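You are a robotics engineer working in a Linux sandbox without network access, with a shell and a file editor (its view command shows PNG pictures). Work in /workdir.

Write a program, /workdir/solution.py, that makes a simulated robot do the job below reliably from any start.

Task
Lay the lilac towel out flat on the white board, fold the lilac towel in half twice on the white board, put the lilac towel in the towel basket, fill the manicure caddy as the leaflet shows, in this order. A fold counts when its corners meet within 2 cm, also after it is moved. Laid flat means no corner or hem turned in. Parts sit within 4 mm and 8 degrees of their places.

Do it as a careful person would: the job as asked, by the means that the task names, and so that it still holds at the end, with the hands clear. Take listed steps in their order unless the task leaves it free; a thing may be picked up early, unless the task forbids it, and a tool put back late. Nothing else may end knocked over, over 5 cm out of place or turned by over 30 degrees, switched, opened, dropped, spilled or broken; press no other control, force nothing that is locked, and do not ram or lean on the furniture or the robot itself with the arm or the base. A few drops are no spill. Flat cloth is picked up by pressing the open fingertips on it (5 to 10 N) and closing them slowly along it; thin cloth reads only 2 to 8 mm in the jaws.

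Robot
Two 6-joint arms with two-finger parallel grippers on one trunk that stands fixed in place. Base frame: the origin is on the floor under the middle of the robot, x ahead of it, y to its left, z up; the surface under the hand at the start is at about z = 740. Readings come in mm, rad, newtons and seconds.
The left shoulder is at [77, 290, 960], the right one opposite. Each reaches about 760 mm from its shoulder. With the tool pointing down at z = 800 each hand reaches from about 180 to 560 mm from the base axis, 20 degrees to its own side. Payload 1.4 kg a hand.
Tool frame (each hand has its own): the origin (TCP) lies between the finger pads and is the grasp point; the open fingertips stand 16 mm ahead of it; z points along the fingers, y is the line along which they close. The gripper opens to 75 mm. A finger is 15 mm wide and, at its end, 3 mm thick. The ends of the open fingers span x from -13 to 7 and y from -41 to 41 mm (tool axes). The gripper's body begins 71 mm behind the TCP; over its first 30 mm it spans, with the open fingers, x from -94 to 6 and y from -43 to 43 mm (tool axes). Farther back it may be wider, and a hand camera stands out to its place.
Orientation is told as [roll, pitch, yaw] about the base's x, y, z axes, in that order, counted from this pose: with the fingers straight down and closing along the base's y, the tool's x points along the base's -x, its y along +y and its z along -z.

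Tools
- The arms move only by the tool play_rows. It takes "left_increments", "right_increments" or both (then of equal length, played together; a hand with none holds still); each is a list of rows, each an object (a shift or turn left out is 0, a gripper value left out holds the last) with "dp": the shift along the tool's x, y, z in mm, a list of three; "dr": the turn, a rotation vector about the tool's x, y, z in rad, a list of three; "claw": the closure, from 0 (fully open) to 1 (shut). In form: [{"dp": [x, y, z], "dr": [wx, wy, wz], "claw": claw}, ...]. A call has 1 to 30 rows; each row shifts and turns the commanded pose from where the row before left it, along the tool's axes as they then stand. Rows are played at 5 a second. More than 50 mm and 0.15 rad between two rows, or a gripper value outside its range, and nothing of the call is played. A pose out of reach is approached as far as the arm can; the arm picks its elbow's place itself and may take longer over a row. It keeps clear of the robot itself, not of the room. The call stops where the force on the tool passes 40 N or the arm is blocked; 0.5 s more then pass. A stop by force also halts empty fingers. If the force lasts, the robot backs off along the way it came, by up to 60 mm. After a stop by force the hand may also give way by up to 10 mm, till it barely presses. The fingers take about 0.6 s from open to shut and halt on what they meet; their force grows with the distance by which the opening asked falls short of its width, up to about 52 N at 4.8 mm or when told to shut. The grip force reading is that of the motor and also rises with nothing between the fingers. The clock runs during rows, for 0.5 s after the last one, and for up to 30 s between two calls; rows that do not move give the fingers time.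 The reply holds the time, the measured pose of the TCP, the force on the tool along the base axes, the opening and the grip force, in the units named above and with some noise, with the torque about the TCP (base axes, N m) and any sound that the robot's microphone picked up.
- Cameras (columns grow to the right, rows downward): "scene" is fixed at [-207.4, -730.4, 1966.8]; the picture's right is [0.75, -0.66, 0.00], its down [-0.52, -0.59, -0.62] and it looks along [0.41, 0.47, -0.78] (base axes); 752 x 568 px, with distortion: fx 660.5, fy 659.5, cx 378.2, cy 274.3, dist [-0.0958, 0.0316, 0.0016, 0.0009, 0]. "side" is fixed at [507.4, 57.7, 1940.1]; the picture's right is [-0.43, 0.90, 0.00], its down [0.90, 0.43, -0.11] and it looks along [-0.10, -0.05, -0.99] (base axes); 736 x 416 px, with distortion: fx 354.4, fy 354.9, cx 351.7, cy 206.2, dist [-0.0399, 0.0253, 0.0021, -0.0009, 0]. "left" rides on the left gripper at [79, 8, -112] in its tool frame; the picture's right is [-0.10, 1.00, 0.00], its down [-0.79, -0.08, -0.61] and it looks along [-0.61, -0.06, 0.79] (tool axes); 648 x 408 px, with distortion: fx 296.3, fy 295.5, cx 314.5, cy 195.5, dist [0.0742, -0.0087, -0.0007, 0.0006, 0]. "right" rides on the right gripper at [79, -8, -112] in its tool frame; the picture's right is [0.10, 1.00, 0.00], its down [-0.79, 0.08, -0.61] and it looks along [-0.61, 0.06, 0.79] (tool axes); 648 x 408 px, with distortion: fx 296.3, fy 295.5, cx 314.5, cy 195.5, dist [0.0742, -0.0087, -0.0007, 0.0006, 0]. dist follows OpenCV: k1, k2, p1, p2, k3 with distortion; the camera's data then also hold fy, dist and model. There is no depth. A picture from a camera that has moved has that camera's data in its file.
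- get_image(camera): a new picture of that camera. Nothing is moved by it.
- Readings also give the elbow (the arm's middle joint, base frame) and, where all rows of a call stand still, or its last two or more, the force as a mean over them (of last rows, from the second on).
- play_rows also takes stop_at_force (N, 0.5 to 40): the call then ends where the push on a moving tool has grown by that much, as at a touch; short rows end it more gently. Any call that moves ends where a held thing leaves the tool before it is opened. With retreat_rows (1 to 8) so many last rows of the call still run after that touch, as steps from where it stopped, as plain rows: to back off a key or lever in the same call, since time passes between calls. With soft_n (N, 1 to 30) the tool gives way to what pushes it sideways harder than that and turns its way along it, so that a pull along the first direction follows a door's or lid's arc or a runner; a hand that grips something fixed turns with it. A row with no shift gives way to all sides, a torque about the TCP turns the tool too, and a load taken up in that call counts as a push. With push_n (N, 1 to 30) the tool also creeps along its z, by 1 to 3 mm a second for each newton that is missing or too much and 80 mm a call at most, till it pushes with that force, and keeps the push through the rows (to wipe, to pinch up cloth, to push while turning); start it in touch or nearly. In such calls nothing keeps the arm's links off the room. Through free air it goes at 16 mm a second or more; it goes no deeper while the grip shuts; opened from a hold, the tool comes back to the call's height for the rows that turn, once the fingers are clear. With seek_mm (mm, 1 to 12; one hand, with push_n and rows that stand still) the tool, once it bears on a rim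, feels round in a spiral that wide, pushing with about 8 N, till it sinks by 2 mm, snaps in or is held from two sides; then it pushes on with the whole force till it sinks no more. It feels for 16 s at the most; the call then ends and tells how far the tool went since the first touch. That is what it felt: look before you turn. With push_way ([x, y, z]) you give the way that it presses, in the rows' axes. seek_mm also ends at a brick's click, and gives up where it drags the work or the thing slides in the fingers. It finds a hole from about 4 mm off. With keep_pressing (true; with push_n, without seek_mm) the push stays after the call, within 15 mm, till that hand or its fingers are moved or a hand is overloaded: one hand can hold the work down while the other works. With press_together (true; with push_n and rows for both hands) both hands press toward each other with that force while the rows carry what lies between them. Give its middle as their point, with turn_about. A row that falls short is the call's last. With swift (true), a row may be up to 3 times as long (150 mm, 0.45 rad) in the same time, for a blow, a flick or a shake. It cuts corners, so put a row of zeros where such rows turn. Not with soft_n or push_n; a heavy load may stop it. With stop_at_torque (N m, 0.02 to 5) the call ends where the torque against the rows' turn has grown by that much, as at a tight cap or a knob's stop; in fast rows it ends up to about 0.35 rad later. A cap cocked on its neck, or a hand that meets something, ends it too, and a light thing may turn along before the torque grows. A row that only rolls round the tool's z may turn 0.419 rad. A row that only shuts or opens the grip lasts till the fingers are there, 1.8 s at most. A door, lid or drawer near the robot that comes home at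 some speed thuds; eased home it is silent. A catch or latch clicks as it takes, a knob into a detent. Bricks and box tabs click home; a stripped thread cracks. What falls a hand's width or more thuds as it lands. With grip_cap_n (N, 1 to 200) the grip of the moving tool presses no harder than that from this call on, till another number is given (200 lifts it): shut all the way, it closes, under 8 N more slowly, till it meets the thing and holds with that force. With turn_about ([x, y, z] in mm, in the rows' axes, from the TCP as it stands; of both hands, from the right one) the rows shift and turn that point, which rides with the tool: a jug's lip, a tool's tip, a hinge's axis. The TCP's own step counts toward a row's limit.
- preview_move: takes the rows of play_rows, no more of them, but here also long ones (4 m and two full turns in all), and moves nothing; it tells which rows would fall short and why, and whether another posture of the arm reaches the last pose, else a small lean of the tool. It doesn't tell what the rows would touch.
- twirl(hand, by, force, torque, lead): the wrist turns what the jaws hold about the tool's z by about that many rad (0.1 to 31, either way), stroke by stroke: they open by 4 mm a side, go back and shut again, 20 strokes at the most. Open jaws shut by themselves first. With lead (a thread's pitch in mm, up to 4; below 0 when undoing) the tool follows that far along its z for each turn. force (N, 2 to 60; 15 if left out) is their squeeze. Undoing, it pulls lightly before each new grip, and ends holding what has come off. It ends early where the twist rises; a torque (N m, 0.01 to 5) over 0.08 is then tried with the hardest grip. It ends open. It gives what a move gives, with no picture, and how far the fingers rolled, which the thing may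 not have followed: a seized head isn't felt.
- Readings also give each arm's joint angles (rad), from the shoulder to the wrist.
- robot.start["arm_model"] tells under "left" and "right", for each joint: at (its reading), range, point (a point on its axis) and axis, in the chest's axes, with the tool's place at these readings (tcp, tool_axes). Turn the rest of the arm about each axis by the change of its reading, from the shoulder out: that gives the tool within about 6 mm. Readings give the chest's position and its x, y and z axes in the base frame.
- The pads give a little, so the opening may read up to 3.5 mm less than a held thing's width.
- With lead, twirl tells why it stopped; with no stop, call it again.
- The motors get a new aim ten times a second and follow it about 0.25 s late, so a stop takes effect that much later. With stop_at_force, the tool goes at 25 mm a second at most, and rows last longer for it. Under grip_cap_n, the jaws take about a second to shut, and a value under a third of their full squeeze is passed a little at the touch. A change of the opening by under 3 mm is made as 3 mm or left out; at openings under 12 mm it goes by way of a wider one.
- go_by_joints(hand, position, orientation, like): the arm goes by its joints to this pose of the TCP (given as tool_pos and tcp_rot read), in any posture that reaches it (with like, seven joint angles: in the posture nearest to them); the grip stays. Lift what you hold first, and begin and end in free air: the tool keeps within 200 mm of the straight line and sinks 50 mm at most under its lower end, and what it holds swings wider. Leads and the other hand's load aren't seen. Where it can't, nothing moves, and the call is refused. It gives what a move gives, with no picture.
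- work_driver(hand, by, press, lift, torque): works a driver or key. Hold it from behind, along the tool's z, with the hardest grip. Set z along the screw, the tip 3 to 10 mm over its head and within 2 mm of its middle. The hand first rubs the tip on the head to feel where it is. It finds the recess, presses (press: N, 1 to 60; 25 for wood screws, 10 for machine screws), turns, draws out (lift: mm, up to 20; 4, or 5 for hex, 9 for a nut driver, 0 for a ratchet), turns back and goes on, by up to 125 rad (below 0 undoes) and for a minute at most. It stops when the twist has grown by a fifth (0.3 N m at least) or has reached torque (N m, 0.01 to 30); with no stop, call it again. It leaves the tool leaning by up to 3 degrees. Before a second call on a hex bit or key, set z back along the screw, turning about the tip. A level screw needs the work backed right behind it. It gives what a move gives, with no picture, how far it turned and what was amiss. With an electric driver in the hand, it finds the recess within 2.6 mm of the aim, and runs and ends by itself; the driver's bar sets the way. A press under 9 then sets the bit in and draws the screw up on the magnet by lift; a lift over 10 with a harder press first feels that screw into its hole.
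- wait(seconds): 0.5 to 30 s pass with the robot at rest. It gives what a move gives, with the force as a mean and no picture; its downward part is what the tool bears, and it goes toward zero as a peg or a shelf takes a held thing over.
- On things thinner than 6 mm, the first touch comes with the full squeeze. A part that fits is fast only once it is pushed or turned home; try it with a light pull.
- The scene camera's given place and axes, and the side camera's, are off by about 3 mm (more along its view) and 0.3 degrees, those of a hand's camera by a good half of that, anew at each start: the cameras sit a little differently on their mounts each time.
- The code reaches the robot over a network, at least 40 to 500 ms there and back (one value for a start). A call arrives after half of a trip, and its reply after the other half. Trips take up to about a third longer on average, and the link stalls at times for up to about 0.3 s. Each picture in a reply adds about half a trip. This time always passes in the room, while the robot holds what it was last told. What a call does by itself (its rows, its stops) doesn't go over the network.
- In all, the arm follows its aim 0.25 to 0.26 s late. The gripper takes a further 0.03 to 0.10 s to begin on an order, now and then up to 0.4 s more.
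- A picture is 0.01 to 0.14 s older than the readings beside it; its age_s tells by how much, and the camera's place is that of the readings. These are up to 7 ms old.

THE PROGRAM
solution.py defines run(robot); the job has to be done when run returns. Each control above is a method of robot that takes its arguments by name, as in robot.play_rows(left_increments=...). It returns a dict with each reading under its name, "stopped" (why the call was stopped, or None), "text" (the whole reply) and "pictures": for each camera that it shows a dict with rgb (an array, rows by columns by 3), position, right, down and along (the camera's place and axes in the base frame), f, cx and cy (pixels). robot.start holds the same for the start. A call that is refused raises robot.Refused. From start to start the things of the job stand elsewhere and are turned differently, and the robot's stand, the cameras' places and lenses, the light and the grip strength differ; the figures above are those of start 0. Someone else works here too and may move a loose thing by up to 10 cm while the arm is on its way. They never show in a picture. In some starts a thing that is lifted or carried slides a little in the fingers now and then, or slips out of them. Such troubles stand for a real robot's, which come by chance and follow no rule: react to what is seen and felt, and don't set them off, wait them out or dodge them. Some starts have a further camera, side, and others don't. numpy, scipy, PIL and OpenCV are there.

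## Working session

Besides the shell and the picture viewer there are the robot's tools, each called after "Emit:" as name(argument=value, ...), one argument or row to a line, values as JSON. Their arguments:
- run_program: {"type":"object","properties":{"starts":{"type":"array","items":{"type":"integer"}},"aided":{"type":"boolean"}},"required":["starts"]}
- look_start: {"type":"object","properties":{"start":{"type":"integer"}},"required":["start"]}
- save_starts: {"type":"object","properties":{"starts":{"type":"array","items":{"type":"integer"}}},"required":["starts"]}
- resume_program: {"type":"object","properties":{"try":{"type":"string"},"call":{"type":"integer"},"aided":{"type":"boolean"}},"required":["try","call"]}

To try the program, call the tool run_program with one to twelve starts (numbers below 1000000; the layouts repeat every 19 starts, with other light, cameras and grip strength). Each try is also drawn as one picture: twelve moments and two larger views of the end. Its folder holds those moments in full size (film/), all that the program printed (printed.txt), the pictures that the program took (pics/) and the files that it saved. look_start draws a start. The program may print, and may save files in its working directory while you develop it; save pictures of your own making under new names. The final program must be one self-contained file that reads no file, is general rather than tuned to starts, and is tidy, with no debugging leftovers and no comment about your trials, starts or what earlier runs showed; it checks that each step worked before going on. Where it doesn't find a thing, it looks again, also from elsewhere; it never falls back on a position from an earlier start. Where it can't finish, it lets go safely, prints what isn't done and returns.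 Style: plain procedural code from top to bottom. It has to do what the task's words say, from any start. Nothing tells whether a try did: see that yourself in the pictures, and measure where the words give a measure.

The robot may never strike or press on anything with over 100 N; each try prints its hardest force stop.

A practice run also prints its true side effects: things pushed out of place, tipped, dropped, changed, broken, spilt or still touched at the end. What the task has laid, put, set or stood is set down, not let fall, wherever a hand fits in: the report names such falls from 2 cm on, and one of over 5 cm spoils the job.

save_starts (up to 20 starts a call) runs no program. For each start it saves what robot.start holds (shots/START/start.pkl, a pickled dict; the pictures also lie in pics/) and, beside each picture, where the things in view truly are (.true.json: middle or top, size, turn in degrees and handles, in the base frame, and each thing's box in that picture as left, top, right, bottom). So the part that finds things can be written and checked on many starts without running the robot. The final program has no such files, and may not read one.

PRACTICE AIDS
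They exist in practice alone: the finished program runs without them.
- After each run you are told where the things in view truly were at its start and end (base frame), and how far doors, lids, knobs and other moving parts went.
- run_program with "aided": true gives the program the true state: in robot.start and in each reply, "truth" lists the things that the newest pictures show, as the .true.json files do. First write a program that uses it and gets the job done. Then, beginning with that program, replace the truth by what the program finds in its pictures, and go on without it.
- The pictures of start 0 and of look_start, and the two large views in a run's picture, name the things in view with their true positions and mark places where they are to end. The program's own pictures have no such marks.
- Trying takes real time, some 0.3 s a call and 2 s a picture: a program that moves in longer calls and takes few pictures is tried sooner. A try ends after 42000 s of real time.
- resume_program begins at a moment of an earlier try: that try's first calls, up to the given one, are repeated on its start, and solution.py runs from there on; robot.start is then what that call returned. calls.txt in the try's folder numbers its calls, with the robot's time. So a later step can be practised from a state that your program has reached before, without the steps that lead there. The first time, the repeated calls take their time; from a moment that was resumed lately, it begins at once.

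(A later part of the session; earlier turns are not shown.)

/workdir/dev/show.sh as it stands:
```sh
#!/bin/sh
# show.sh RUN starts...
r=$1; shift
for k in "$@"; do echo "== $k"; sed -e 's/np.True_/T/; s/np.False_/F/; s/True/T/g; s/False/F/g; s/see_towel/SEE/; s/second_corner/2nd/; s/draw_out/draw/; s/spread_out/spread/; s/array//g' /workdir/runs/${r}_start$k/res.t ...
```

Emit:
run_program(
  starts=[114,115,116,117,118,119,120,121,126,127,130,131],
  aided=true,
)

```text
start 114: the program ran to its end; ended at 677 s after 274 calls; force stops 0; side effects: none; picture: runs/017_start114/film.png
truly, at the start (base frame, mm): lilac towel middle [522.0, -68.0, 763.0], its own corners [[450.0, 14.0, 748.0], [434.0, -114.0, 748.0], [596.0, -112.0, 748.0], [537.0, 18.0, 748.0]], 31% lying open; white board top [480.0, -68.0, 744.0], turned -91.0 degrees; towel basket top [441.0, -447.0, 745.0], turned -94.0 degrees; manicure caddy middle [568.0, 299.0, 753.0], turned -86.0 degrees; base coat bottle middle [343.0, 276.0, 780.0], turned -90.0 degrees; red lacquer bottle middle [323.0, 384.0, 780.0], turned 168.0 degrees; plum lacquer bottle middle [291.0, 256.0, 776.0], turned -20.0 degrees; top coat bottle middle [390.0, 433.0, 776.0], turned 117.0 degrees; remover bottle middle [414.0, 230.0, 789.0], turned -90.0 degrees; cuticle oil bottle middle [397.0, 367.0, 785.0], turned 113.0 degrees; hand cream pot middle [414.0, 305.0, 771.0], turned -90.0 degrees; white board middle [480.0, -68.0, 742.0], turned -91.0 degrees; bottle tray middle [380.0, 305.0, 744.0], turned -90.0 degrees; towel basket middle [441.0, -447.0, 762.0], turned -94.0 degrees
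truly, at the end (base frame, mm): lilac towel middle [449.0, -422.0, 758.0], its own corners [[344.0, -451.0, 758.0], [346.0, -449.0, 748.0], [361.0, -470.0, 748.0], [363.0, -479.0, 768.0]], 27% lying open; white board top [480.0, -68.0, 744.0], turned -91.0 degrees; towel basket top [441.0, -447.0, 745.0], turned -94.0 degrees; manicure caddy middle [568.0, 299.0, 753.0], turned -86.0 degrees; base coat bottle middle [343.0, 276.0, 780.0], turned -90.0 degrees; red lacquer bottle middle [323.0, 384.0, 780.0], turned 168.0 degrees; plum lacquer bottle middle [291.0, 256.0, 776.0], turned -20.0 degrees; top coat bottle middle [390.0, 433.0, 776.0], turned 117.0 degrees; remover bottle middle [414.0, 230.0, 789.0], turned -90.0 degrees; cuticle oil bottle middle [397.0, 367.0, 785.0], turned 113.0 degrees; hand cream pot middle [414.0, 305.0, 771.0], turned -90.0 degrees; bottle tray middle [380.0, 305.0, 744.0], turned -90.0 degrees; towel basket middle [441.0, -447.0, 762.0], turned -94.0 degrees; white board middle [480.0, -68.0, 742.0], turned -91.0 degrees

start 115: the program ran to its end; ended at 674 s after 306 calls; force stops 0; side effects: none; picture: runs/017_start115/film.png
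truly, at the start (base frame, mm): lilac towel middle [448.0, -27.0, 763.0], its own corners [[374.0, 53.0, 748.0], [361.0, -75.0, 748.0], [522.0, -69.0, 748.0], [461.0, 60.0, 748.0]], 31% lying open; white board top [405.0, -27.0, 744.0], turned -90.0 degrees; towel basket top [371.0, -390.0, 745.0], turned -92.0 degrees; manicure caddy middle [530.0, 380.0, 753.0], turned -172.0 degrees; base coat bottle middle [293.0, 327.0, 780.0], turned -90.0 degrees; red lacquer bottle middle [293.0, 441.0, 780.0], turned -90.0 degrees; plum lacquer bottle middle [293.0, 270.0, 780.0], turned -90.0 degrees; top coat bottle middle [241.0, 402.0, 776.0], turned 34.0 degrees; remover bottle middle [364.0, 280.0, 789.0], turned -90.0 degrees; cuticle oil bottle middle [342.0, 447.0, 785.0], turned 130.0 degrees; hand cream pot middle [364.0, 355.0, 771.0], turned -90.0 degrees; white board middle [405.0, -27.0, 742.0], turned -90.0 degrees; bottle tray middle [330.0, 355.0, 744.0], turned -90.0 degrees; towel basket middle [371.0, -390.0, 762.0], turned -92.0 degrees
truly, at the end (base frame, mm): lilac towel middle [416.0, -72.0, 760.0], its own corners [[486.0, -163.0, 764.0], [473.0, -125.0, 748.0], [465.0, -176.0, 748.0], [476.0, -172.0, 762.0]], 27% lying open; white board top [405.0, -27.0, 744.0], turned -90.0 degrees; towel basket top [371.0, -390.0, 745.0], turned -92.0 degrees; manicure caddy middle [521.0, 379.0, 753.0], turned -173.0 degrees; base coat bottle middle [586.0, 413.0, 784.0], turned -90.0 degrees; red lacquer bottle middle [541.0, 409.0, 784.0], turned -117.0 degrees; plum lacquer bottle middle [495.0, 403.0, 784.0], turned -52.0 degrees; top coat bottle middle [449.0, 396.0, 784.0], turned 13.0 degrees; remover bottle middle [584.0, 362.0, 793.0], turned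 -54.0 degrees; cuticle oil bottle middle [524.0, 355.0, 789.0], turned 108.0 degrees; hand cream pot middle [465.0, 348.0, 775.0], turned -93.0 degrees; bottle tray middle [330.0, 355.0, 744.0], turned -90.0 degrees; towel basket middle [371.0, -390.0, 762.0], turned -92.0 degrees; white board middle [405.0, -27.0, 742.0], turned -90.0 degrees

start 116: the program ran to its end; ended at 627 s after 253 calls; force stops 0; side effects: none; picture: runs/017_start116/film.png
truly, at the start (base frame, mm): lilac towel middle [450.0, 54.0, 763.0], its own corners [[376.0, 133.0, 748.0], [364.0, 5.0, 748.0], [525.0, 12.0, 748.0], [462.0, 141.0, 748.0]], 31% lying open; white board top [408.0, 53.0, 744.0], turned -89.0 degrees; towel basket top [387.0, -353.0, 745.0], turned -86.0 degrees; manicure caddy middle [548.0, 429.0, 753.0], turned -100.0 degrees; base coat bottle middle [293.0, 376.0, 780.0], turned -90.0 degrees; red lacquer bottle middle [346.0, 413.0, 780.0], turned -111.0 degrees; plum lacquer bottle middle [293.0, 319.0, 780.0], turned -90.0 degrees; top coat bottle middle [293.0, 433.0, 780.0], turned -90.0 degrees; remover bottle middle [364.0, 330.0, 789.0], turned -90.0 degrees; cuticle oil bottle middle [237.0, 400.0, 781.0], turned 127.0 degrees; hand cream pot middle [363.0, 476.0, 771.0], turned 28.0 degrees; white board middle [408.0, 53.0, 742.0], turned -89.0 degrees; bottle tray middle [331.0, 405.0, 744.0], turned -90.0 degrees; towel basket middle [387.0, -353.0, 762.0], turned -86.0 degrees
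truly, at the end (base frame, mm): lilac towel middle [422.0, 33.0, 749.0], its own corners [[258.0, 188.0, 752.0], [329.0, -172.0, 748.0], [476.0, -107.0, 753.0], [532.0, 228.0, 748.0]], 93% lying open; white board top [408.0, 53.0, 744.0], turned -89.0 degrees; towel basket top [387.0, -353.0, 745.0], turned -86.0 degrees; manicure caddy middle [548.0, 429.0, 753.0], turned -100.0 degrees; base coat bottle middle [293.0, 376.0, 780.0], turned -90.0 degrees; red lacquer bottle middle [346.0, 413.0, 780.0], turned -111.0 degrees; plum lacquer bottle middle [293.0, 319.0, 780.0], turned -90.0 degrees; top coat bottle middle [293.0, 433.0, 780.0], turned -90.0 degrees; remover bottle middle [364.0, 330.0, 789.0], turned -90.0 degrees; cuticle oil bottle middle [237.0, 400.0, 781.0], turned 127.0 degrees; hand cream pot middle [363.0, 476.0, 771.0], turned 28.0 degrees; towel basket middle [387.0, -353.0, 762.0], turned -86.0 degrees; bottle tray middle [331.0, 405.0, 744.0], turned -90.0 degrees; white board middle [408.0, 53.0, 742.0], turned -89.0 degrees

start 117: the program ran to its end; ended at 705 s after 261 calls; force stops 0; side effects: none; picture: runs/017_start117/film.png
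truly, at the start (base frame, mm): lilac towel middle [573.0, -79.0, 763.0], its own corners [[499.0, 2.0, 748.0], [486.0, -127.0, 748.0], [648.0, -121.0, 748.0], [586.0, 8.0, 748.0]], 31% lying open; white board top [531.0, -79.0, 744.0], turned -90.0 degrees; towel basket top [483.0, -445.0, 745.0], turned -94.0 degrees; manicure caddy middle [627.0, 321.0, 753.0], turned -83.0 degrees; base coat bottle middle [393.0, 276.0, 780.0], turned -90.0 degrees; red lacquer bottle middle [382.0, 378.0, 780.0], turned 76.0 degrees; plum lacquer bottle middle [393.0, 219.0, 780.0], turned -90.0 degrees; top coat bottle middle [341.0, 229.0, 776.0], turned -116.0 degrees; remover bottle middle [464.0, 230.0, 789.0], turned -90.0 degrees; cuticle oil bottle middle [464.0, 380.0, 785.0], turned -90.0 degrees; hand cream pot middle [455.0, 301.0, 771.0], turned -100.0 degrees; bottle tray middle [430.0, 305.0, 744.0], turned -90.0 degrees; white board middle [531.0, -79.0, 742.0], turned -90.0 degrees; towel basket middle [483.0, -445.0, 762.0], turned -94.0 degrees
truly, at the end (base frame, mm): lilac towel middle [449.0, -110.0, 758.0], its own corners [[509.0, -197.0, 756.0], [517.0, -192.0, 761.0], [527.0, -175.0, 769.0], [472.0, -174.0, 748.0]], 27% lying open; white board top [531.0, -79.0, 744.0], turned -90.0 degrees; towel basket top [483.0, -445.0, 745.0], turned -94.0 degrees; manicure caddy middle [616.0, 320.0, 753.0], turned -81.0 degrees; base coat bottle middle [579.0, 384.0, 784.0], turned -90.0 degrees; red lacquer bottle middle [382.0, 378.0, 780.0], turned 76.0 degrees; plum lacquer bottle middle [393.0, 219.0, 780.0], turned -90.0 degrees; top coat bottle middle [341.0, 229.0, 776.0], turned -116.0 degrees; remover bottle middle [634.0, 382.0, 793.0], turned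 -33.0 degrees; cuticle oil bottle middle [643.0, 324.0, 789.0], turned -87.0 degrees; hand cream pot middle [653.0, 265.0, 775.0], turned -52.0 degrees; bottle tray middle [430.0, 305.0, 744.0], turned -90.0 degrees; towel basket middle [483.0, -445.0, 762.0], turned -94.0 degrees; white board middle [531.0, -79.0, 742.0], turned -90.0 degrees

start 118: the program ran to its end; ended at 696 s after 275 calls; force stops 0; side effects: none; picture: runs/017_start118/film.png
truly, at the start (base frame, mm): lilac towel middle [429.0, 81.0, 763.0], its own corners [[354.0, 160.0, 748.0], [344.0, 32.0, 748.0], [505.0, 41.0, 748.0], [441.0, 168.0, 748.0]], 31% lying open; white board top [387.0, 80.0, 744.0], turned -89.0 degrees; towel basket top [334.0, -305.0, 745.0], turned -86.0 degrees; manicure caddy middle [436.0, 485.0, 753.0], turned 89.0 degrees; base coat bottle middle [243.0, 426.0, 780.0], turned -90.0 degrees; red lacquer bottle middle [229.0, 583.0, 776.0], turned -81.0 degrees; plum lacquer bottle middle [243.0, 369.0, 780.0], turned -90.0 degrees; top coat bottle middle [269.0, 516.0, 780.0], turned 107.0 degrees; remover bottle middle [314.0, 380.0, 789.0], turned -90.0 degrees; cuticle oil bottle middle [314.0, 530.0, 785.0], turned -90.0 degrees; hand cream pot middle [327.0, 445.0, 771.0], turned 149.0 degrees; white board middle [387.0, 80.0, 742.0], turned -89.0 degrees; bottle tray middle [280.0, 455.0, 744.0], turned -90.0 degrees; towel basket middle [334.0, -305.0, 762.0], turned -86.0 degrees
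truly, at the end (base frame, mm): lilac towel middle [439.0, 26.0, 747.0], its own corners [[612.0, 172.0, 743.0], [254.0, 156.0, 753.0], [262.0, -117.0, 748.0], [626.0, -99.0, 751.0]], 100% lying open; white board top [387.0, 80.0, 744.0], turned -89.0 degrees; towel basket top [334.0, -305.0, 745.0], turned -86.0 degrees; manicure caddy middle [432.0, 484.0, 753.0], turned 88.0 degrees; base coat bottle middle [243.0, 426.0, 780.0], turned -90.0 degrees; red lacquer bottle middle [229.0, 583.0, 776.0], turned -81.0 degrees; plum lacquer bottle middle [243.0, 369.0, 780.0], turned -90.0 degrees; top coat bottle middle [269.0, 516.0, 780.0], turned 107.0 degrees; remover bottle middle [403.0, 423.0, 793.0], turned -122.0 degrees; cuticle oil bottle middle [407.0, 484.0, 789.0], turned -102.0 degrees; hand cream pot middle [327.0, 445.0, 771.0], turned 149.0 degrees; towel basket middle [334.0, -305.0, 762.0], turned -86.0 degrees; bottle tray middle [280.0, 455.0, 744.0], turned -90.0 degrees; white board middle [387.0, 80.0, 742.0], turned -89.0 degrees

start 119: the program ran to its end; ended at 692 s after 294 calls; force stops 0; side effects: none; picture: runs/017_start119/film.png
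truly, at the start (base frame, mm): lilac towel middle [538.0, -16.0, 763.0], its own corners [[464.0, 64.0, 748.0], [452.0, -65.0, 748.0], [613.0, -57.0, 748.0], [550.0, 71.0, 748.0]], 31% lying open; white board top [496.0, -16.0, 744.0], turned -89.0 degrees; towel basket top [433.0, -405.0, 745.0], turned -92.0 degrees; manicure caddy middle [569.0, 372.0, 753.0], turned -78.0 degrees; base coat bottle middle [347.0, 372.0, 780.0], turned -98.0 degrees; red lacquer bottle middle [290.0, 369.0, 776.0], turned -26.0 degrees; plum lacquer bottle middle [293.0, 229.0, 776.0], turned -88.0 degrees; top coat bottle middle [335.0, 279.0, 780.0], turned 42.0 degrees; remover bottle middle [414.0, 280.0, 789.0], turned -90.0 degrees; cuticle oil bottle middle [423.0, 416.0, 785.0], turned 45.0 degrees; hand cream pot middle [414.0, 355.0, 771.0], turned -90.0 degrees; bottle tray middle [380.0, 355.0, 744.0], turned -90.0 degrees; white board middle [496.0, -16.0, 742.0], turned -89.0 degrees; towel basket middle [433.0, -405.0, 762.0], turned -92.0 degrees
truly, at the end (base frame, mm): lilac towel middle [442.0, -381.0, 758.0], its own corners [[354.0, -437.0, 760.0], [351.0, -427.0, 754.0], [353.0, -435.0, 748.0], [360.0, -443.0, 766.0]], 25% lying open; white board top [496.0, -16.0, 744.0], turned -89.0 degrees; towel basket top [433.0, -405.0, 745.0], turned -92.0 degrees; manicure caddy middle [569.0, 372.0, 753.0], turned -78.0 degrees; base coat bottle middle [347.0, 372.0, 780.0], turned -98.0 degrees; red lacquer bottle middle [290.0, 369.0, 776.0], turned -26.0 degrees; plum lacquer bottle middle [293.0, 229.0, 776.0], turned -88.0 degrees; top coat bottle middle [335.0, 279.0, 780.0], turned 42.0 degrees; remover bottle middle [414.0, 280.0, 789.0], turned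 -90.0 degrees; cuticle oil bottle middle [423.0, 416.0, 785.0], turned 45.0 degrees; hand cream pot middle [414.0, 355.0, 771.0], turned -90.0 degrees; bottle tray middle [380.0, 355.0, 744.0], turned -90.0 degrees; towel basket middle [433.0, -405.0, 762.0], turned -92.0 degrees; white board middle [496.0, -16.0, 742.0], turned -89.0 degrees

start 120: the program ran to its end; ended at 687 s after 293 calls; force stops 0; side effects: none; picture: runs/017_start120/film.png
truly, at the start (base frame, mm): lilac towel middle [410.0, -21.0, 763.0], its own corners [[335.0, 58.0, 748.0], [325.0, -70.0, 748.0], [486.0, -61.0, 748.0], [422.0, 66.0, 748.0]], 31% lying open; white board top [368.0, -22.0, 744.0], turned -89.0 degrees; towel basket top [343.0, -398.0, 745.0], turned -89.0 degrees; manicure caddy middle [499.0, 412.0, 753.0], turned -91.0 degrees; base coat bottle middle [243.0, 326.0, 780.0], turned -90.0 degrees; red lacquer bottle middle [243.0, 440.0, 780.0], turned -90.0 degrees; plum lacquer bottle middle [243.0, 269.0, 780.0], turned -90.0 degrees; top coat bottle middle [243.0, 383.0, 780.0], turned -90.0 degrees; remover bottle middle [314.0, 280.0, 789.0], turned -90.0 degrees; cuticle oil bottle middle [314.0, 430.0, 785.0], turned -90.0 degrees; hand cream pot middle [314.0, 355.0, 771.0], turned -90.0 degrees; white board middle [368.0, -22.0, 742.0], turned -89.0 degrees; bottle tray middle [280.0, 355.0, 744.0], turned -90.0 degrees; towel basket middle [343.0, -398.0, 762.0], turned -89.0 degrees; manicure leaflet middle [690.0, 248.0, 873.0], turned -88.0 degrees
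truly, at the end (base frame, mm): lilac towel middle [347.0, -371.0, 760.0], its own corners [[260.0, -438.0, 748.0], [252.0, -432.0, 748.0], [265.0, -414.0, 748.0], [280.0, -447.0, 759.0]], 27% lying open; white board top [368.0, -22.0, 744.0], turned -89.0 degrees; towel basket top [343.0, -398.0, 745.0], turned -89.0 degrees; manicure caddy middle [499.0, 412.0, 753.0], turned -91.0 degrees; base coat bottle middle [243.0, 326.0, 780.0], turned -90.0 degrees; red lacquer bottle middle [243.0, 440.0, 780.0], turned -90.0 degrees; plum lacquer bottle middle [243.0, 269.0, 780.0], turned -90.0 degrees; top coat bottle middle [243.0, 383.0, 780.0], turned -90.0 degrees; remover bottle middle [314.0, 280.0, 789.0], turned -90.0 degrees; cuticle oil bottle middle [314.0, 430.0, 785.0], turned -90.0 degrees; hand cream pot middle [314.0, 355.0, 771.0], turned -90.0 degrees; bottle tray middle [280.0, 355.0, 744.0], turned -90.0 degrees; towel basket middle [343.0, -398.0, 762.0], turned -89.0 degrees; white board middle [368.0, -22.0, 742.0], turned -89.0 degrees; manicure leaflet middle [690.0, 248.0, 873.0], turned -88.0 degrees

start 121: the program ran to its end; ended at 624 s after 262 calls; force stops 0; side effects: none; picture: runs/017_start121/film.png
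truly, at the start (base frame, mm): lilac towel middle [507.0, 34.0, 763.0], its own corners [[433.0, 114.0, 748.0], [421.0, -14.0, 748.0], [582.0, -8.0, 748.0], [520.0, 121.0, 748.0]], 31% lying open; white board top [465.0, 34.0, 744.0], turned -90.0 degrees; towel basket top [429.0, -352.0, 745.0], turned -96.0 degrees; manicure caddy middle [569.0, 476.0, 753.0], turned -65.0 degrees; base coat bottle middle [305.0, 278.0, 776.0], turned -97.0 degrees; red lacquer bottle middle [289.0, 498.0, 776.0], turned 81.0 degrees; plum lacquer bottle middle [343.0, 319.0, 780.0], turned -90.0 degrees; top coat bottle middle [343.0, 433.0, 780.0], turned -90.0 degrees; remover bottle middle [414.0, 330.0, 789.0], turned -90.0 degrees; cuticle oil bottle middle [414.0, 480.0, 785.0], turned -90.0 degrees; hand cream pot middle [427.0, 419.0, 771.0], turned -23.0 degrees; bottle tray middle [381.0, 405.0, 744.0], turned -90.0 degrees; white board middle [465.0, 34.0, 742.0], turned -90.0 degrees; towel basket middle [429.0, -352.0, 762.0], turned -96.0 degrees
truly, at the end (base frame, mm): lilac towel middle [454.0, -37.0, 758.0], its own corners [[516.0, -120.0, 769.0], [522.0, -125.0, 748.0], [520.0, -120.0, 754.0], [512.0, -130.0, 763.0]], 27% lying open; white board top [465.0, 34.0, 744.0], turned -90.0 degrees; towel basket top [429.0, -352.0, 745.0], turned -96.0 degrees; manicure caddy middle [569.0, 476.0, 753.0], turned -65.0 degrees; base coat bottle middle [305.0, 278.0, 776.0], turned -97.0 degrees; red lacquer bottle middle [289.0, 498.0, 776.0], turned 81.0 degrees; plum lacquer bottle middle [343.0, 319.0, 780.0], turned -90.0 degrees; top coat bottle middle [343.0, 433.0, 780.0], turned -90.0 degrees; remover bottle middle [414.0, 330.0, 789.0], turned -90.0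 degrees; cuticle oil bottle middle [414.0, 480.0, 785.0], turned -90.0 degrees; hand cream pot middle [427.0, 419.0, 771.0], turned -23.0 degrees; bottle tray middle [381.0, 405.0, 744.0], turned -90.0 degrees; towel basket middle [429.0, -352.0, 762.0], turned -96.0 degrees; white board middle [465.0, 34.0, 742.0], turned -90.0 degrees

start 126: the program ran to its end; ended at 682 s after 253 calls; force stops 0; side effects: none; picture: runs/017_start126/film.png
truly, at the start (base frame, mm): lilac towel middle [513.0, -53.0, 763.0], its own corners [[437.0, 25.0, 748.0], [428.0, -103.0, 748.0], [589.0, -93.0, 748.0], [524.0, 34.0, 748.0]], 32% lying open; white board top [471.0, -54.0, 744.0], turned -88.0 degrees; towel basket top [442.0, -452.0, 745.0], turned -92.0 degrees; manicure caddy middle [579.0, 328.0, 753.0], turned 10.0 degrees; base coat bottle middle [291.0, 299.0, 776.0], turned 155.0 degrees; red lacquer bottle middle [362.0, 358.0, 780.0], turned -14.0 degrees; plum lacquer bottle middle [407.0, 375.0, 780.0], turned 11.0 degrees; top coat bottle middle [290.0, 412.0, 776.0], turned -108.0 degrees; remover bottle middle [414.0, 230.0, 789.0], turned -90.0 degrees; cuticle oil bottle middle [289.0, 238.0, 781.0], turned 99.0 degrees; hand cream pot middle [414.0, 305.0, 771.0], turned -90.0 degrees; white board middle [471.0, -54.0, 742.0], turned -88.0 degrees; bottle tray middle [381.0, 305.0, 744.0], turned -90.0 degrees
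truly, at the end (base frame, mm): lilac towel middle [555.0, -13.0, 754.0], its own corners [[580.0, 102.0, 753.0], [567.0, -224.0, 748.0], [398.0, -122.0, 748.0], [549.0, 185.0, 747.0]], 55% lying open; white board top [471.0, -54.0, 744.0], turned -88.0 degrees; towel basket top [442.0, -452.0, 745.0], turned -92.0 degrees; manicure caddy middle [579.0, 328.0, 753.0], turned 10.0 degrees; base coat bottle middle [291.0, 299.0, 776.0], turned 155.0 degrees; red lacquer bottle middle [362.0, 358.0, 780.0], turned -14.0 degrees; plum lacquer bottle middle [407.0, 375.0, 780.0], turned 11.0 degrees; top coat bottle middle [290.0, 412.0, 776.0], turned -108.0 degrees; remover bottle middle [414.0, 230.0, 789.0], turned -90.0 degrees; cuticle oil bottle middle [289.0, 238.0, 781.0], turned 99.0 degrees; hand cream pot middle [414.0, 305.0, 771.0], turned -90.0 degrees; bottle tray middle [381.0, 305.0, 744.0], turned -90.0 degrees; towel basket middle [442.0, -452.0, 762.0], turned -92.0 degrees; white board middle [471.0, -54.0, 742.0], turned -88.0 degrees

start 127: the program ran to its end; ended at 596 s after 234 calls; force stops 0; side effects: none; picture: runs/017_start127/film.png
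truly, at the start (base frame, mm): lilac towel middle [430.0, -9.0, 763.0], its own corners [[355.0, 69.0, 748.0], [345.0, -59.0, 748.0], [506.0, -49.0, 748.0], [441.0, 78.0, 748.0]], 31% lying open; white board top [388.0, -10.0, 744.0], turned -88.0 degrees; towel basket top [323.0, -389.0, 745.0], turned -91.0 degrees; manicure caddy middle [498.0, 423.0, 753.0], turned 83.0 degrees; base coat bottle middle [191.0, 249.0, 776.0], turned 126.0 degrees; red lacquer bottle middle [243.0, 440.0, 780.0], turned -90.0 degrees; plum lacquer bottle middle [243.0, 269.0, 780.0], turned -90.0 degrees; top coat bottle middle [243.0, 383.0, 780.0], turned -90.0 degrees; remover bottle middle [314.0, 280.0, 789.0], turned -90.0 degrees; cuticle oil bottle middle [314.0, 430.0, 785.0], turned -90.0 degrees; hand cream pot middle [314.0, 355.0, 771.0], turned -90.0 degrees; white board middle [388.0, -10.0, 742.0], turned -88.0 degrees; bottle tray middle [280.0, 355.0, 744.0], turned -90.0 degrees; towel basket middle [323.0, -389.0, 762.0], turned -91.0 degrees; manicure leaflet middle [709.0, 305.0, 873.0], turned -94.0 degrees
truly, at the end (base frame, mm): lilac towel middle [452.0, -51.0, 756.0], its own corners [[525.0, -121.0, 767.0], [519.0, -134.0, 748.0], [520.0, -135.0, 753.0], [526.0, -135.0, 766.0]], 27% lying open; white board top [388.0, -10.0, 744.0], turned -88.0 degrees; towel basket top [323.0, -389.0, 745.0], turned -91.0 degrees; manicure caddy middle [492.0, 423.0, 753.0], turned 82.0 degrees; base coat bottle middle [508.0, 352.0, 784.0], turned 14.0 degrees; red lacquer bottle middle [514.0, 397.0, 784.0], turned -99.0 degrees; plum lacquer bottle middle [520.0, 442.0, 784.0], turned 10.0 degrees; top coat bottle middle [527.0, 488.0, 784.0], turned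 -138.0 degrees; remover bottle middle [458.0, 367.0, 793.0], turned -53.0 degrees; cuticle oil bottle middle [467.0, 427.0, 789.0], turned -103.0 degrees; hand cream pot middle [474.0, 486.0, 775.0], turned -62.0 degrees; towel basket middle [323.0, -389.0, 762.0], turned -91.0 degrees; bottle tray middle [280.0, 355.0, 744.0], turned -90.0 degrees; white board middle [388.0, -10.0, 742.0], turned -88.0 degrees

start 130: the program ran to its end; ended at 316 s after 131 calls; force stops 5, the hardest at 48 N; side effects: mc towel is still touched; picture: runs/017_start130/film.png
truly, at the start (base frame, mm): lilac towel middle [562.0, -61.0, 763.0], its own corners [[484.0, 15.0, 748.0], [479.0, -114.0, 748.0], [639.0, -98.0, 748.0], [570.0, 27.0, 748.0]], 32% lying open; white board top [520.0, -63.0, 744.0], turned -86.0 degrees; towel basket top [482.0, -449.0, 745.0], turned -92.0 degrees; manicure caddy middle [615.0, 298.0, 753.0], turned -85.0 degrees; base coat bottle middle [340.0, 232.0, 776.0], turned 171.0 degrees; red lacquer bottle middle [393.0, 390.0, 780.0], turned -90.0 degrees; plum lacquer bottle middle [357.0, 432.0, 776.0], turned -179.0 degrees; top coat bottle middle [392.0, 300.0, 780.0], turned 45.0 degrees; remover bottle middle [464.0, 230.0, 789.0], turned -90.0 degrees; cuticle oil bottle middle [464.0, 380.0, 785.0], turned -90.0 degrees; hand cream pot middle [464.0, 305.0, 771.0], turned -90.0 degrees; bottle tray middle [430.0, 305.0, 744.0], turned -90.0 degrees; white board middle [520.0, -63.0, 742.0], turned -86.0 degrees; towel basket middle [482.0, -449.0, 762.0], turned -92.0 degrees
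truly, at the end (base frame, mm): lilac towel middle [310.0, -287.0, 793.0], its own corners [[278.0, -329.0, 979.0], [439.0, -254.0, 748.0], [274.0, -120.0, 722.0], [204.0, -344.0, 748.0]], 25% lying open; white board top [520.0, -63.0, 744.0], turned -86.0 degrees; towel basket top [482.0, -449.0, 745.0], turned -92.0 degrees; manicure caddy middle [606.0, 297.0, 753.0], turned -83.0 degrees; base coat bottle middle [340.0, 232.0, 776.0], turned 171.0 degrees; red lacquer bottle middle [393.0, 390.0, 780.0], turned -90.0 degrees; plum lacquer bottle middle [357.0, 432.0, 776.0], turned -179.0 degrees; top coat bottle middle [392.0, 300.0, 780.0], turned 45.0 degrees; remover bottle middle [625.0, 359.0, 793.0], turned -63.0 degrees; cuticle oil bottle middle [633.0, 301.0, 789.0], turned -100.0 degrees; hand cream pot middle [464.0, 305.0, 771.0], turned -90.0 degrees; bottle tray middle [430.0, 305.0, 744.0], turned -90.0 degrees; towel basket middle [482.0, -449.0, 762.0], turned -92.0 degrees; white board middle [520.0, -63.0, 742.0], turned -86.0 degrees

start 131: the program ran to its end; ended at 697 s after 279 calls; force stops 0; side effects: none; picture: runs/017_start131/film.png
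truly, at the start (base frame, mm): lilac towel middle [423.0, 78.0, 763.0], its own corners [[347.0, 156.0, 748.0], [338.0, 28.0, 748.0], [499.0, 39.0, 748.0], [433.0, 165.0, 748.0]], 31% lying open; white board top [381.0, 77.0, 744.0], turned -88.0 degrees; towel basket top [344.0, -292.0, 745.0], turned -91.0 degrees; manicure caddy middle [491.0, 519.0, 753.0], turned 77.0 degrees; base coat bottle middle [190.0, 430.0, 776.0], turned -9.0 degrees; red lacquer bottle middle [283.0, 524.0, 780.0], turned -107.0 degrees; plum lacquer bottle middle [243.0, 369.0, 780.0], turned -90.0 degrees; top coat bottle middle [246.0, 414.0, 780.0], turned 105.0 degrees; remover bottle middle [314.0, 380.0, 789.0], turned -90.0 degrees; cuticle oil bottle middle [335.0, 526.0, 785.0], turned -24.0 degrees; hand cream pot middle [314.0, 455.0, 771.0], turned -90.0 degrees; white board middle [381.0, 77.0, 742.0], turned -88.0 degrees; bottle tray middle [280.0, 455.0, 744.0], turned -90.0 degrees; towel basket middle [344.0, -292.0, 762.0], turned -91.0 degrees
truly, at the end (base frame, mm): lilac towel middle [426.0, 14.0, 747.0], its own corners [[237.0, 134.0, 748.0], [595.0, 169.0, 743.0], [620.0, -102.0, 751.0], [255.0, -143.0, 750.0]], 100% lying open; white board top [381.0, 77.0, 744.0], turned -88.0 degrees; towel basket top [344.0, -292.0, 745.0], turned -91.0 degrees; manicure caddy middle [485.0, 517.0, 753.0], turned 77.0 degrees; base coat bottle middle [494.0, 445.0, 784.0], turned -81.0 degrees; red lacquer bottle middle [505.0, 488.0, 784.0], turned -105.0 degrees; plum lacquer bottle middle [515.0, 533.0, 784.0], turned -141.0 degrees; top coat bottle middle [525.0, 578.0, 784.0], turned 45.0 degrees; remover bottle middle [445.0, 464.0, 793.0], turned -118.0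 degrees; cuticle oil bottle middle [460.0, 523.0, 789.0], turned -34.0 degrees; hand cream pot middle [473.0, 581.0, 775.0], turned -57.0 degrees; towel basket middle [344.0, -292.0, 762.0], turned -91.0 degrees; bottle tray middle [280.0, 455.0, 744.0], turned -90.0 degrees; white board middle [381.0, 77.0, 742.0], turned -88.0 degrees
```

```bash
cd /workdir; for k in 114 115 116 117 118 119 120 121 126 127 130 131; do grep -h "TRIAL\|stopped\|in_basket\|put_away\|no plan\|Error" runs/017_start$k/res.txt | sed "s/^ */$k /; s/, /,/g; s/spread //g; s/'//g; s/ was \[\[.*\]\] d / d /" | cut -c1-190; done
```

```text
114 TRIAL A #169 19 (3d 25) -> 23 (3d 28) d [[7,7],[-5,-7],[-5,0],[4,-1]] z [3,12,22,25] [3,5,16,25] (True,{turned: 1.0})
114 TRIAL B #183 23 (3d 28) -> 23 (3d 29) d [[-11,3],[0,-2],[8,-2],[2,1]] z [3,5,16,25] [3,5,13,23] (True,{})
114 TRIAL C #197 23 (3d 29) -> 40 (3d 44) d [[-8,-13],[-2,0],[2,0],[8,13]] z [3,5,13,23] [3,9,16,21] (False,{size: 1.2,bent: 1.1})
114 TRIAL A #212 40 (3d 44) -> 41 (3d 42) d [[4,8],[-6,0],[-4,2],[5,-9]] z [3,9,16,21] [5,18,30,29] (True,{})
114 TRIAL B #227 41 (3d 42) -> 34 (3d 40) d [[12,6],[0,-4],[-10,-2],[-2,0]] z [5,18,29,30] [3,5,25,13] (True,{})
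114 TRIAL C #241 34 (3d 40) -> 35 (3d 39) d [[-4,-2],[3,2],[-3,-2],[4,2]] z [3,5,13,25] [3,5,12,23] (False,{bent: 1.1})
114 put_away #256-271 t=629+40 (True,pairs [3,3,9,9] 34 (3d 39),[[-129,-385,13],[-127,-383,3],[-112,-404,3],[-110,-413,23]])
114 in_basket #271-273 t=670+3 (True,{off: 0.9},pairs [3,3,9,9] 34 (3d 39),[758,748,748,768])
115 TRIAL B #104 20 (3d 25) -> 23 (3d 28) d [[-1,0],[-1,0],[2,2],[0,0]] z [3,9,21,25] [3,9,22,25] (True,{})
115 TRIAL C #116 23 (3d 28) -> 27 (3d 29) d [[-1,13],[-7,-7],[1,-6],[6,-1]] z [3,9,22,25] [3,7,18,21] (True,{})
115 TRIAL A #131 27 (3d 29) -> 29 (3d 32) d [[-2,-3],[-2,3],[4,0],[0,0]] z [3,7,18,21] [3,4,18,21] (True,{})
115 TRIAL B #145 29 (3d 32) -> 28 (3d 32) d [[1,0],[1,-1],[-2,1],[-1,1]] z [3,4,18,21] [3,3,19,21] (True,{})
115 TRIAL C #157 28 (3d 32) -> 35 (3d 35) d [[-3,16],[3,-2],[-2,-9],[2,-5]] z [3,3,19,21] [3,3,13,14] (True,{})
115 TRIAL A #171 35 (3d 35) -> 51 (3d 51) d [[6,12],[-5,-4],[0,-4],[-2,-3]] z [3,3,13,14] [3,3,19,17] (False,{size: 1.3,blunt: 1.0})
115 cloth stopped GiveUp(spoilt)
116 cloth stopped Late()
117 TRIAL A #143 15 (3d 20) -> 17 (3d 26) d [[1,-3],[-3,-2],[-2,2],[5,4]] z [3,9,15,22] [3,9,14,24] (True,{})
117 TRIAL B #157 17 (3d 26) -> 42 (3d 47) d [[-27,8],[12,-6],[3,-3],[11,2]] z [3,9,14,24] [3,11,19,23] (True,{size: 0.9})
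117 TRIAL C #172 42 (3d 47) -> 55 (3d 58) d [[-8,6],[-6,-3],[8,1],[5,-4]] z [3,11,19,23] [3,11,16,24] (True,{})
117 cloth stopped GiveUp(spoilt)
117 bottles stopped Late()
118 TRIAL B #102 11 (3d 20) -> 93 (3d 102) d [[18,16],[-20,-1],[-45,-8],[47,-7]] z [3,8,12,22] [3,3,3,46] (False,{area: 2.4,size: 3.1,skew: 1.7,blunt: 1.2,bent: 1.6,turned: 1.6})
118 cloth stopped Late()
118 bottles stopped Late()
119 TRIAL C #249 11 (3d 23) -> 22 (3d 27) d [[-6,-3],[-7,3],[3,-2],[11,2]] z [3,9,14,24] [3,8,12,18] (True,{})
119 TRIAL A #263 22 (3d 27) -> 34 (3d 37) d [[-4,-4],[0,-4],[-1,3],[5,4]] z [3,8,12,18] [3,9,10,18] (False,{size: 1.1,blunt: 1.3,bent: 1.0,turned: 1.0})
119 put_away #277-291 t=646+38 (True,pairs [2,2,8,8] 18 (3d 21),[[-149,-418,15],[-152,-408,9],[-150,-416,3],[-143,-425,21]])
119 in_basket #291-293 t=684+3 (True,{},pairs [2,2,8,8] 18 (3d 21),[760,754,748,766])
120 TRIAL A #217 12 (3d 21) -> 38 (3d 39) d [[-3,26],[-3,-9],[-1,-8],[6,-8]] z [3,10,16,23] [8,6,14,36] (True,{})
120 TRIAL B #231 38 (3d 39) -> 36 (3d 36) d [[1,-1],[-2,-1],[1,0],[0,2]] z [6,8,14,36] [4,9,12,34] (True,{})
120 TRIAL C #243 36 (3d 36) -> 30 (3d 34) d [[-4,2],[-6,-18],[1,5],[9,12]] z [4,9,12,34] [5,3,9,21] (True,{turned: 0.9})
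120 TRIAL A #258 30 (3d 34) -> 30 (3d 31) d [[-3,4],[2,-2],[1,0],[0,-2]] z [3,5,9,21] [6,3,6,14] (True,{})
120 put_away #273-288 t=633+41 (True,pairs [10,10,22,22] 36 (3d 37),[[-115,-414,3],[-123,-408,3],[-110,-390,3],[-95,-423,14]])
120 in_basket #288-292 t=673+10 (True,{off: 0.9},pairs [10,10,22,22] 36 (3d 37),[748,748,748,759])
121 TRIAL B #102 17 (3d 27) -> 132 (3d 135) d [[-5,44],[-24,23],[-46,-57],[75,-9]] z [3,8,20,24] [3,2,33,3] (False,{size: 4.0,skew: 2.4,blunt: 1.1,bent: 2.1,turned: 2.2})
121 cloth stopped Late()
126 TRIAL A #103 19 (3d 29) -> 25 (3d 32) d [[-1,1],[-4,-4],[1,-1],[3,4]] z [3,10,22,25] [3,9,22,24] (True,{})
126 TRIAL B #117 25 (3d 32) -> 31 (3d 35) d [[5,6],[1,-6],[-7,-3],[2,2]] z [3,9,22,24] [3,7,21,24] (True,{})
126 TRIAL C #132 31 (3d 35) -> 47 (3d 50) d [[-21,23],[6,-7],[7,-7],[7,-10]] z [3,7,21,24] [2,12,30,33] (True,{})
126 cloth stopped Late()
127 cloth stopped Late()
130 cloth stopped GiveUp(the arm does not get there)
130 !! call 83  stopped in row 19 (left hand): the force on the tool passed its limit at 41 N (the readings are from after the stop); the commanded pose is now the measured one []
130 !! call 84  stopped in row 8 (left hand): the force on the tool passed its limit at 46 N (the readings are from after the stop); the commanded pose is now the measured one []
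130 !! call 85 survey_kit stopped in row 19 (left hand): the arm was blocked; the commanded pose is now the measured one []
130 !! call 87 survey_kit stopped in row 9 (left hand): the force on the tool passed its limit at 44 N (the readings are from after the stop); the commanded pose is now the measured one []
130 !! call 89 survey_kit stopped in row 8 (left hand): the force on the tool passed its limit at 48 N (the readings are from after the stop); the commanded pose is now the measured one []
130 !! call 91 survey_kit stopped in row 6 (left hand): the force on the tool passed its limit at 43 N (the readings are from after the stop); the commanded pose is now the measured one []
130 bottles stopped GiveUp(the hand cream is not seen standing anywhere)
131 !! call 48 take_bottle hand cream stopped in row 5 (left hand): the held thing left the tool; the commanded pose is now the measured one []
131 cloth stopped Late()
```

```bash
cd /workdir; tail -28 runs/017_start130/res.txt | sed 's/, /,/g' | cut -c1-200; sh dev/show.sh 017 130 | head -14
```

```text
    pinch #34-42 t=84+18 (True,['l w6.8 c1[-2,-5,7] 0.67 d45'])
    draw_out left #42-45 t=102+17 (True,'l w3.2 c1[1,-4,2]')
    second_corner right #45-47 t=119+4 0.76@3:1
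    pinch #47-54 t=123+13 (True,['r w6.0 c3[7,-1,7] 0.76 d45'])
    spread_out #54-66 t=136+35 ('span 445',['l w2.0 c1[2,-5,0]','r w2.4 c3[12,0,4]'])
    second_corner right #68-70 t=175+4 0.77@0:18
    pinch #70-77 t=179+13 (True,['r w4.0 c0[20,4,14] 0.77 d39'])
cloth stopped GiveUp('the arm does not get there')
   !! call 83  stopped in row 19 (left hand): the force on the tool passed its limit at 41 N (the readings are from after the stop); the commanded pose is now the measured one []
   !! call 84  stopped in row 8 (left hand): the force on the tool passed its limit at 46 N (the readings are from after the stop); the commanded pose is now the measured one []
   !! call 85 survey_kit stopped in row 19 (left hand): the arm was blocked; the commanded pose is now the measured one []
   !! call 87 survey_kit stopped in row 9 (left hand): the force on the tool passed its limit at 44 N (the readings are from after the stop); the commanded pose is now the measured one []
   !! call 89 survey_kit stopped in row 8 (left hand): the force on the tool passed its limit at 48 N (the readings are from after the stop); the commanded pose is now the measured one []
   !! call 91 survey_kit stopped in row 6 (left hand): the force on the tool passed its limit at 43 N (the readings are from after the stop); the commanded pose is now the measured one []
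  survey_kit #84-99 t=214+31 ([-1.5,1.8],[2,4,None,1,4,2,2])
    take_bottle remover #99-105 t=245+15 (True,'hold',50,'lean 0.50 tilt 0.2',37.8,26.2)
      look_with_bottle remover #106-107 t=262+0 (True,'mid',[-65.1,-14.5,79.4],'true',([-67.7,-14.0,81.0],1))
      look_with_bottle remover #108-109 t=266+0 (True,'mid',[-6.3,2.7,1.5],'true',([-11.7,1.0,3.0],11))
      > release_bottle remover ([-6.6,-0.1,-22.7],([1.6,-2.0,-18.0],1))
    seat_bottle remover #105-114 t=260+19 (True,([1.6,-1.0,-18.0],0))
  fill_socket remover #99-114 t=245+34 
    take_bottle cuticle oil #114-120 t=279+12 (True,'hold',73,'lean 0.50 tilt 0.2',16.4,27.9)
      look_with_bottle cuticle oil #121-122 t=293+0 (True,'mid',[-87.4,2.9,84.1],'true',([-86.7,2.4,84.0],1))
      look_with_bottle cuticle oil #123-124 t=297+0 (True,'mid',[-6.4,1.5,4.1],'true',([-6.7,1.4,4.0],10))
      > release_bottle cuticle oil ([-3.0,1.3,-20.0],([0.2,0.8,-18.0],1))
    seat_bottle cuticle oil #120-129 t=291+19 (True,([1.2,0.8,-18.0],0))
  fill_socket cuticle oil #114-129 t=279+31 
bottles stopped GiveUp('the hand cream is not seen standing anywhere')
== 130
SEE #0-3 0 (open 0.32 area 0.34,[0.26@2:66])
pinch #3-11 6 (T,[r w7.6 c2[-34,1,54] 0.07 d45])
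2nd left #13-15 32 0.45@0:6
pinch #15-23 35 (T,[l w5.6 c0[4,0,9] 0.45 d45])
spread #23-29 50 (span 315,[l w3.6 c0[0,5,9],r w7.4 c2[-6,-18,27]])
SEE #31-34 76 (open 0.52 area 0.53,[0.20@3:0,0.67@1:1])
pinch #34-42 84 (T,[l w6.8 c1[-2,-5,7] 0.67 d45])
2nd right #45-47 119 0.76@3:1
pinch #47-54 123 (T,[r w6.0 c3[7,-1,7] 0.76 d45])
spread #54-66 136 (span 445,[l w2.0 c1[2,-5,0],r w2.4 c3[12,0,4]])
2nd right #68-70 175 0.77@0:18
pinch #70-77 179 (T,[r w4.0 c0[20,4,14] 0.77 d39])
cloth stopped GiveUp(the arm does not get there)
```

```bash
cd /workdir; ls; wc -l src/*; ls dev | head -100
```

```text
__pycache__
dev
pics
runs
shots
solution.py
src
start0
v
    30 src/10_head.py
   110 src/20_kin.py
   303 src/30_cam.py
   313 src/40_move.py
   153 src/50_outline.py
   128 src/60_pinch.py
   276 src/62_flatten.py
   202 src/64_fold.py
   224 src/70_caddy.py
   302 src/80_fill.py
    46 src/90_run.py
  2087 total
__pycache__
build.py
cam.py
core.py
drag.py
e1.py
e10.py
e2.py
e3.py
e4.py
e5.py
e6.py
e7.py
e8.py
e9.py
exp.py
fake.py
kin.py
load.py
mk.sh
mont.py
rig.py
show.sh
states.py
summ.py
t1.py
t10.py
t11.py
t12.py
t13.py
t14.py
t15.py
t16.py
t17.py
t18.py
t19.py
t2.py
t20.py
t21.py
t22.py
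t23.py
t24.py
t25.py
t26.py
t27.py
t28.py
t29.py
t3.py
t30.py
t31.py
t32.py
t33.py
t34.py
t35.py
t36.py
t37.py
t38.py
t39.py
t4.py
t40.py
t41.py
t42.py
t43.py
t44.py
t45.py
t46.py
t47.py
t48.py
t49.py
t5.py
t50.py
t51.py
t52.py
t53.py
t54.py
t55.py
t56.py
t57.py
t58.py
t59.py
t6.py
t7.py
t8.py
t9.py
```

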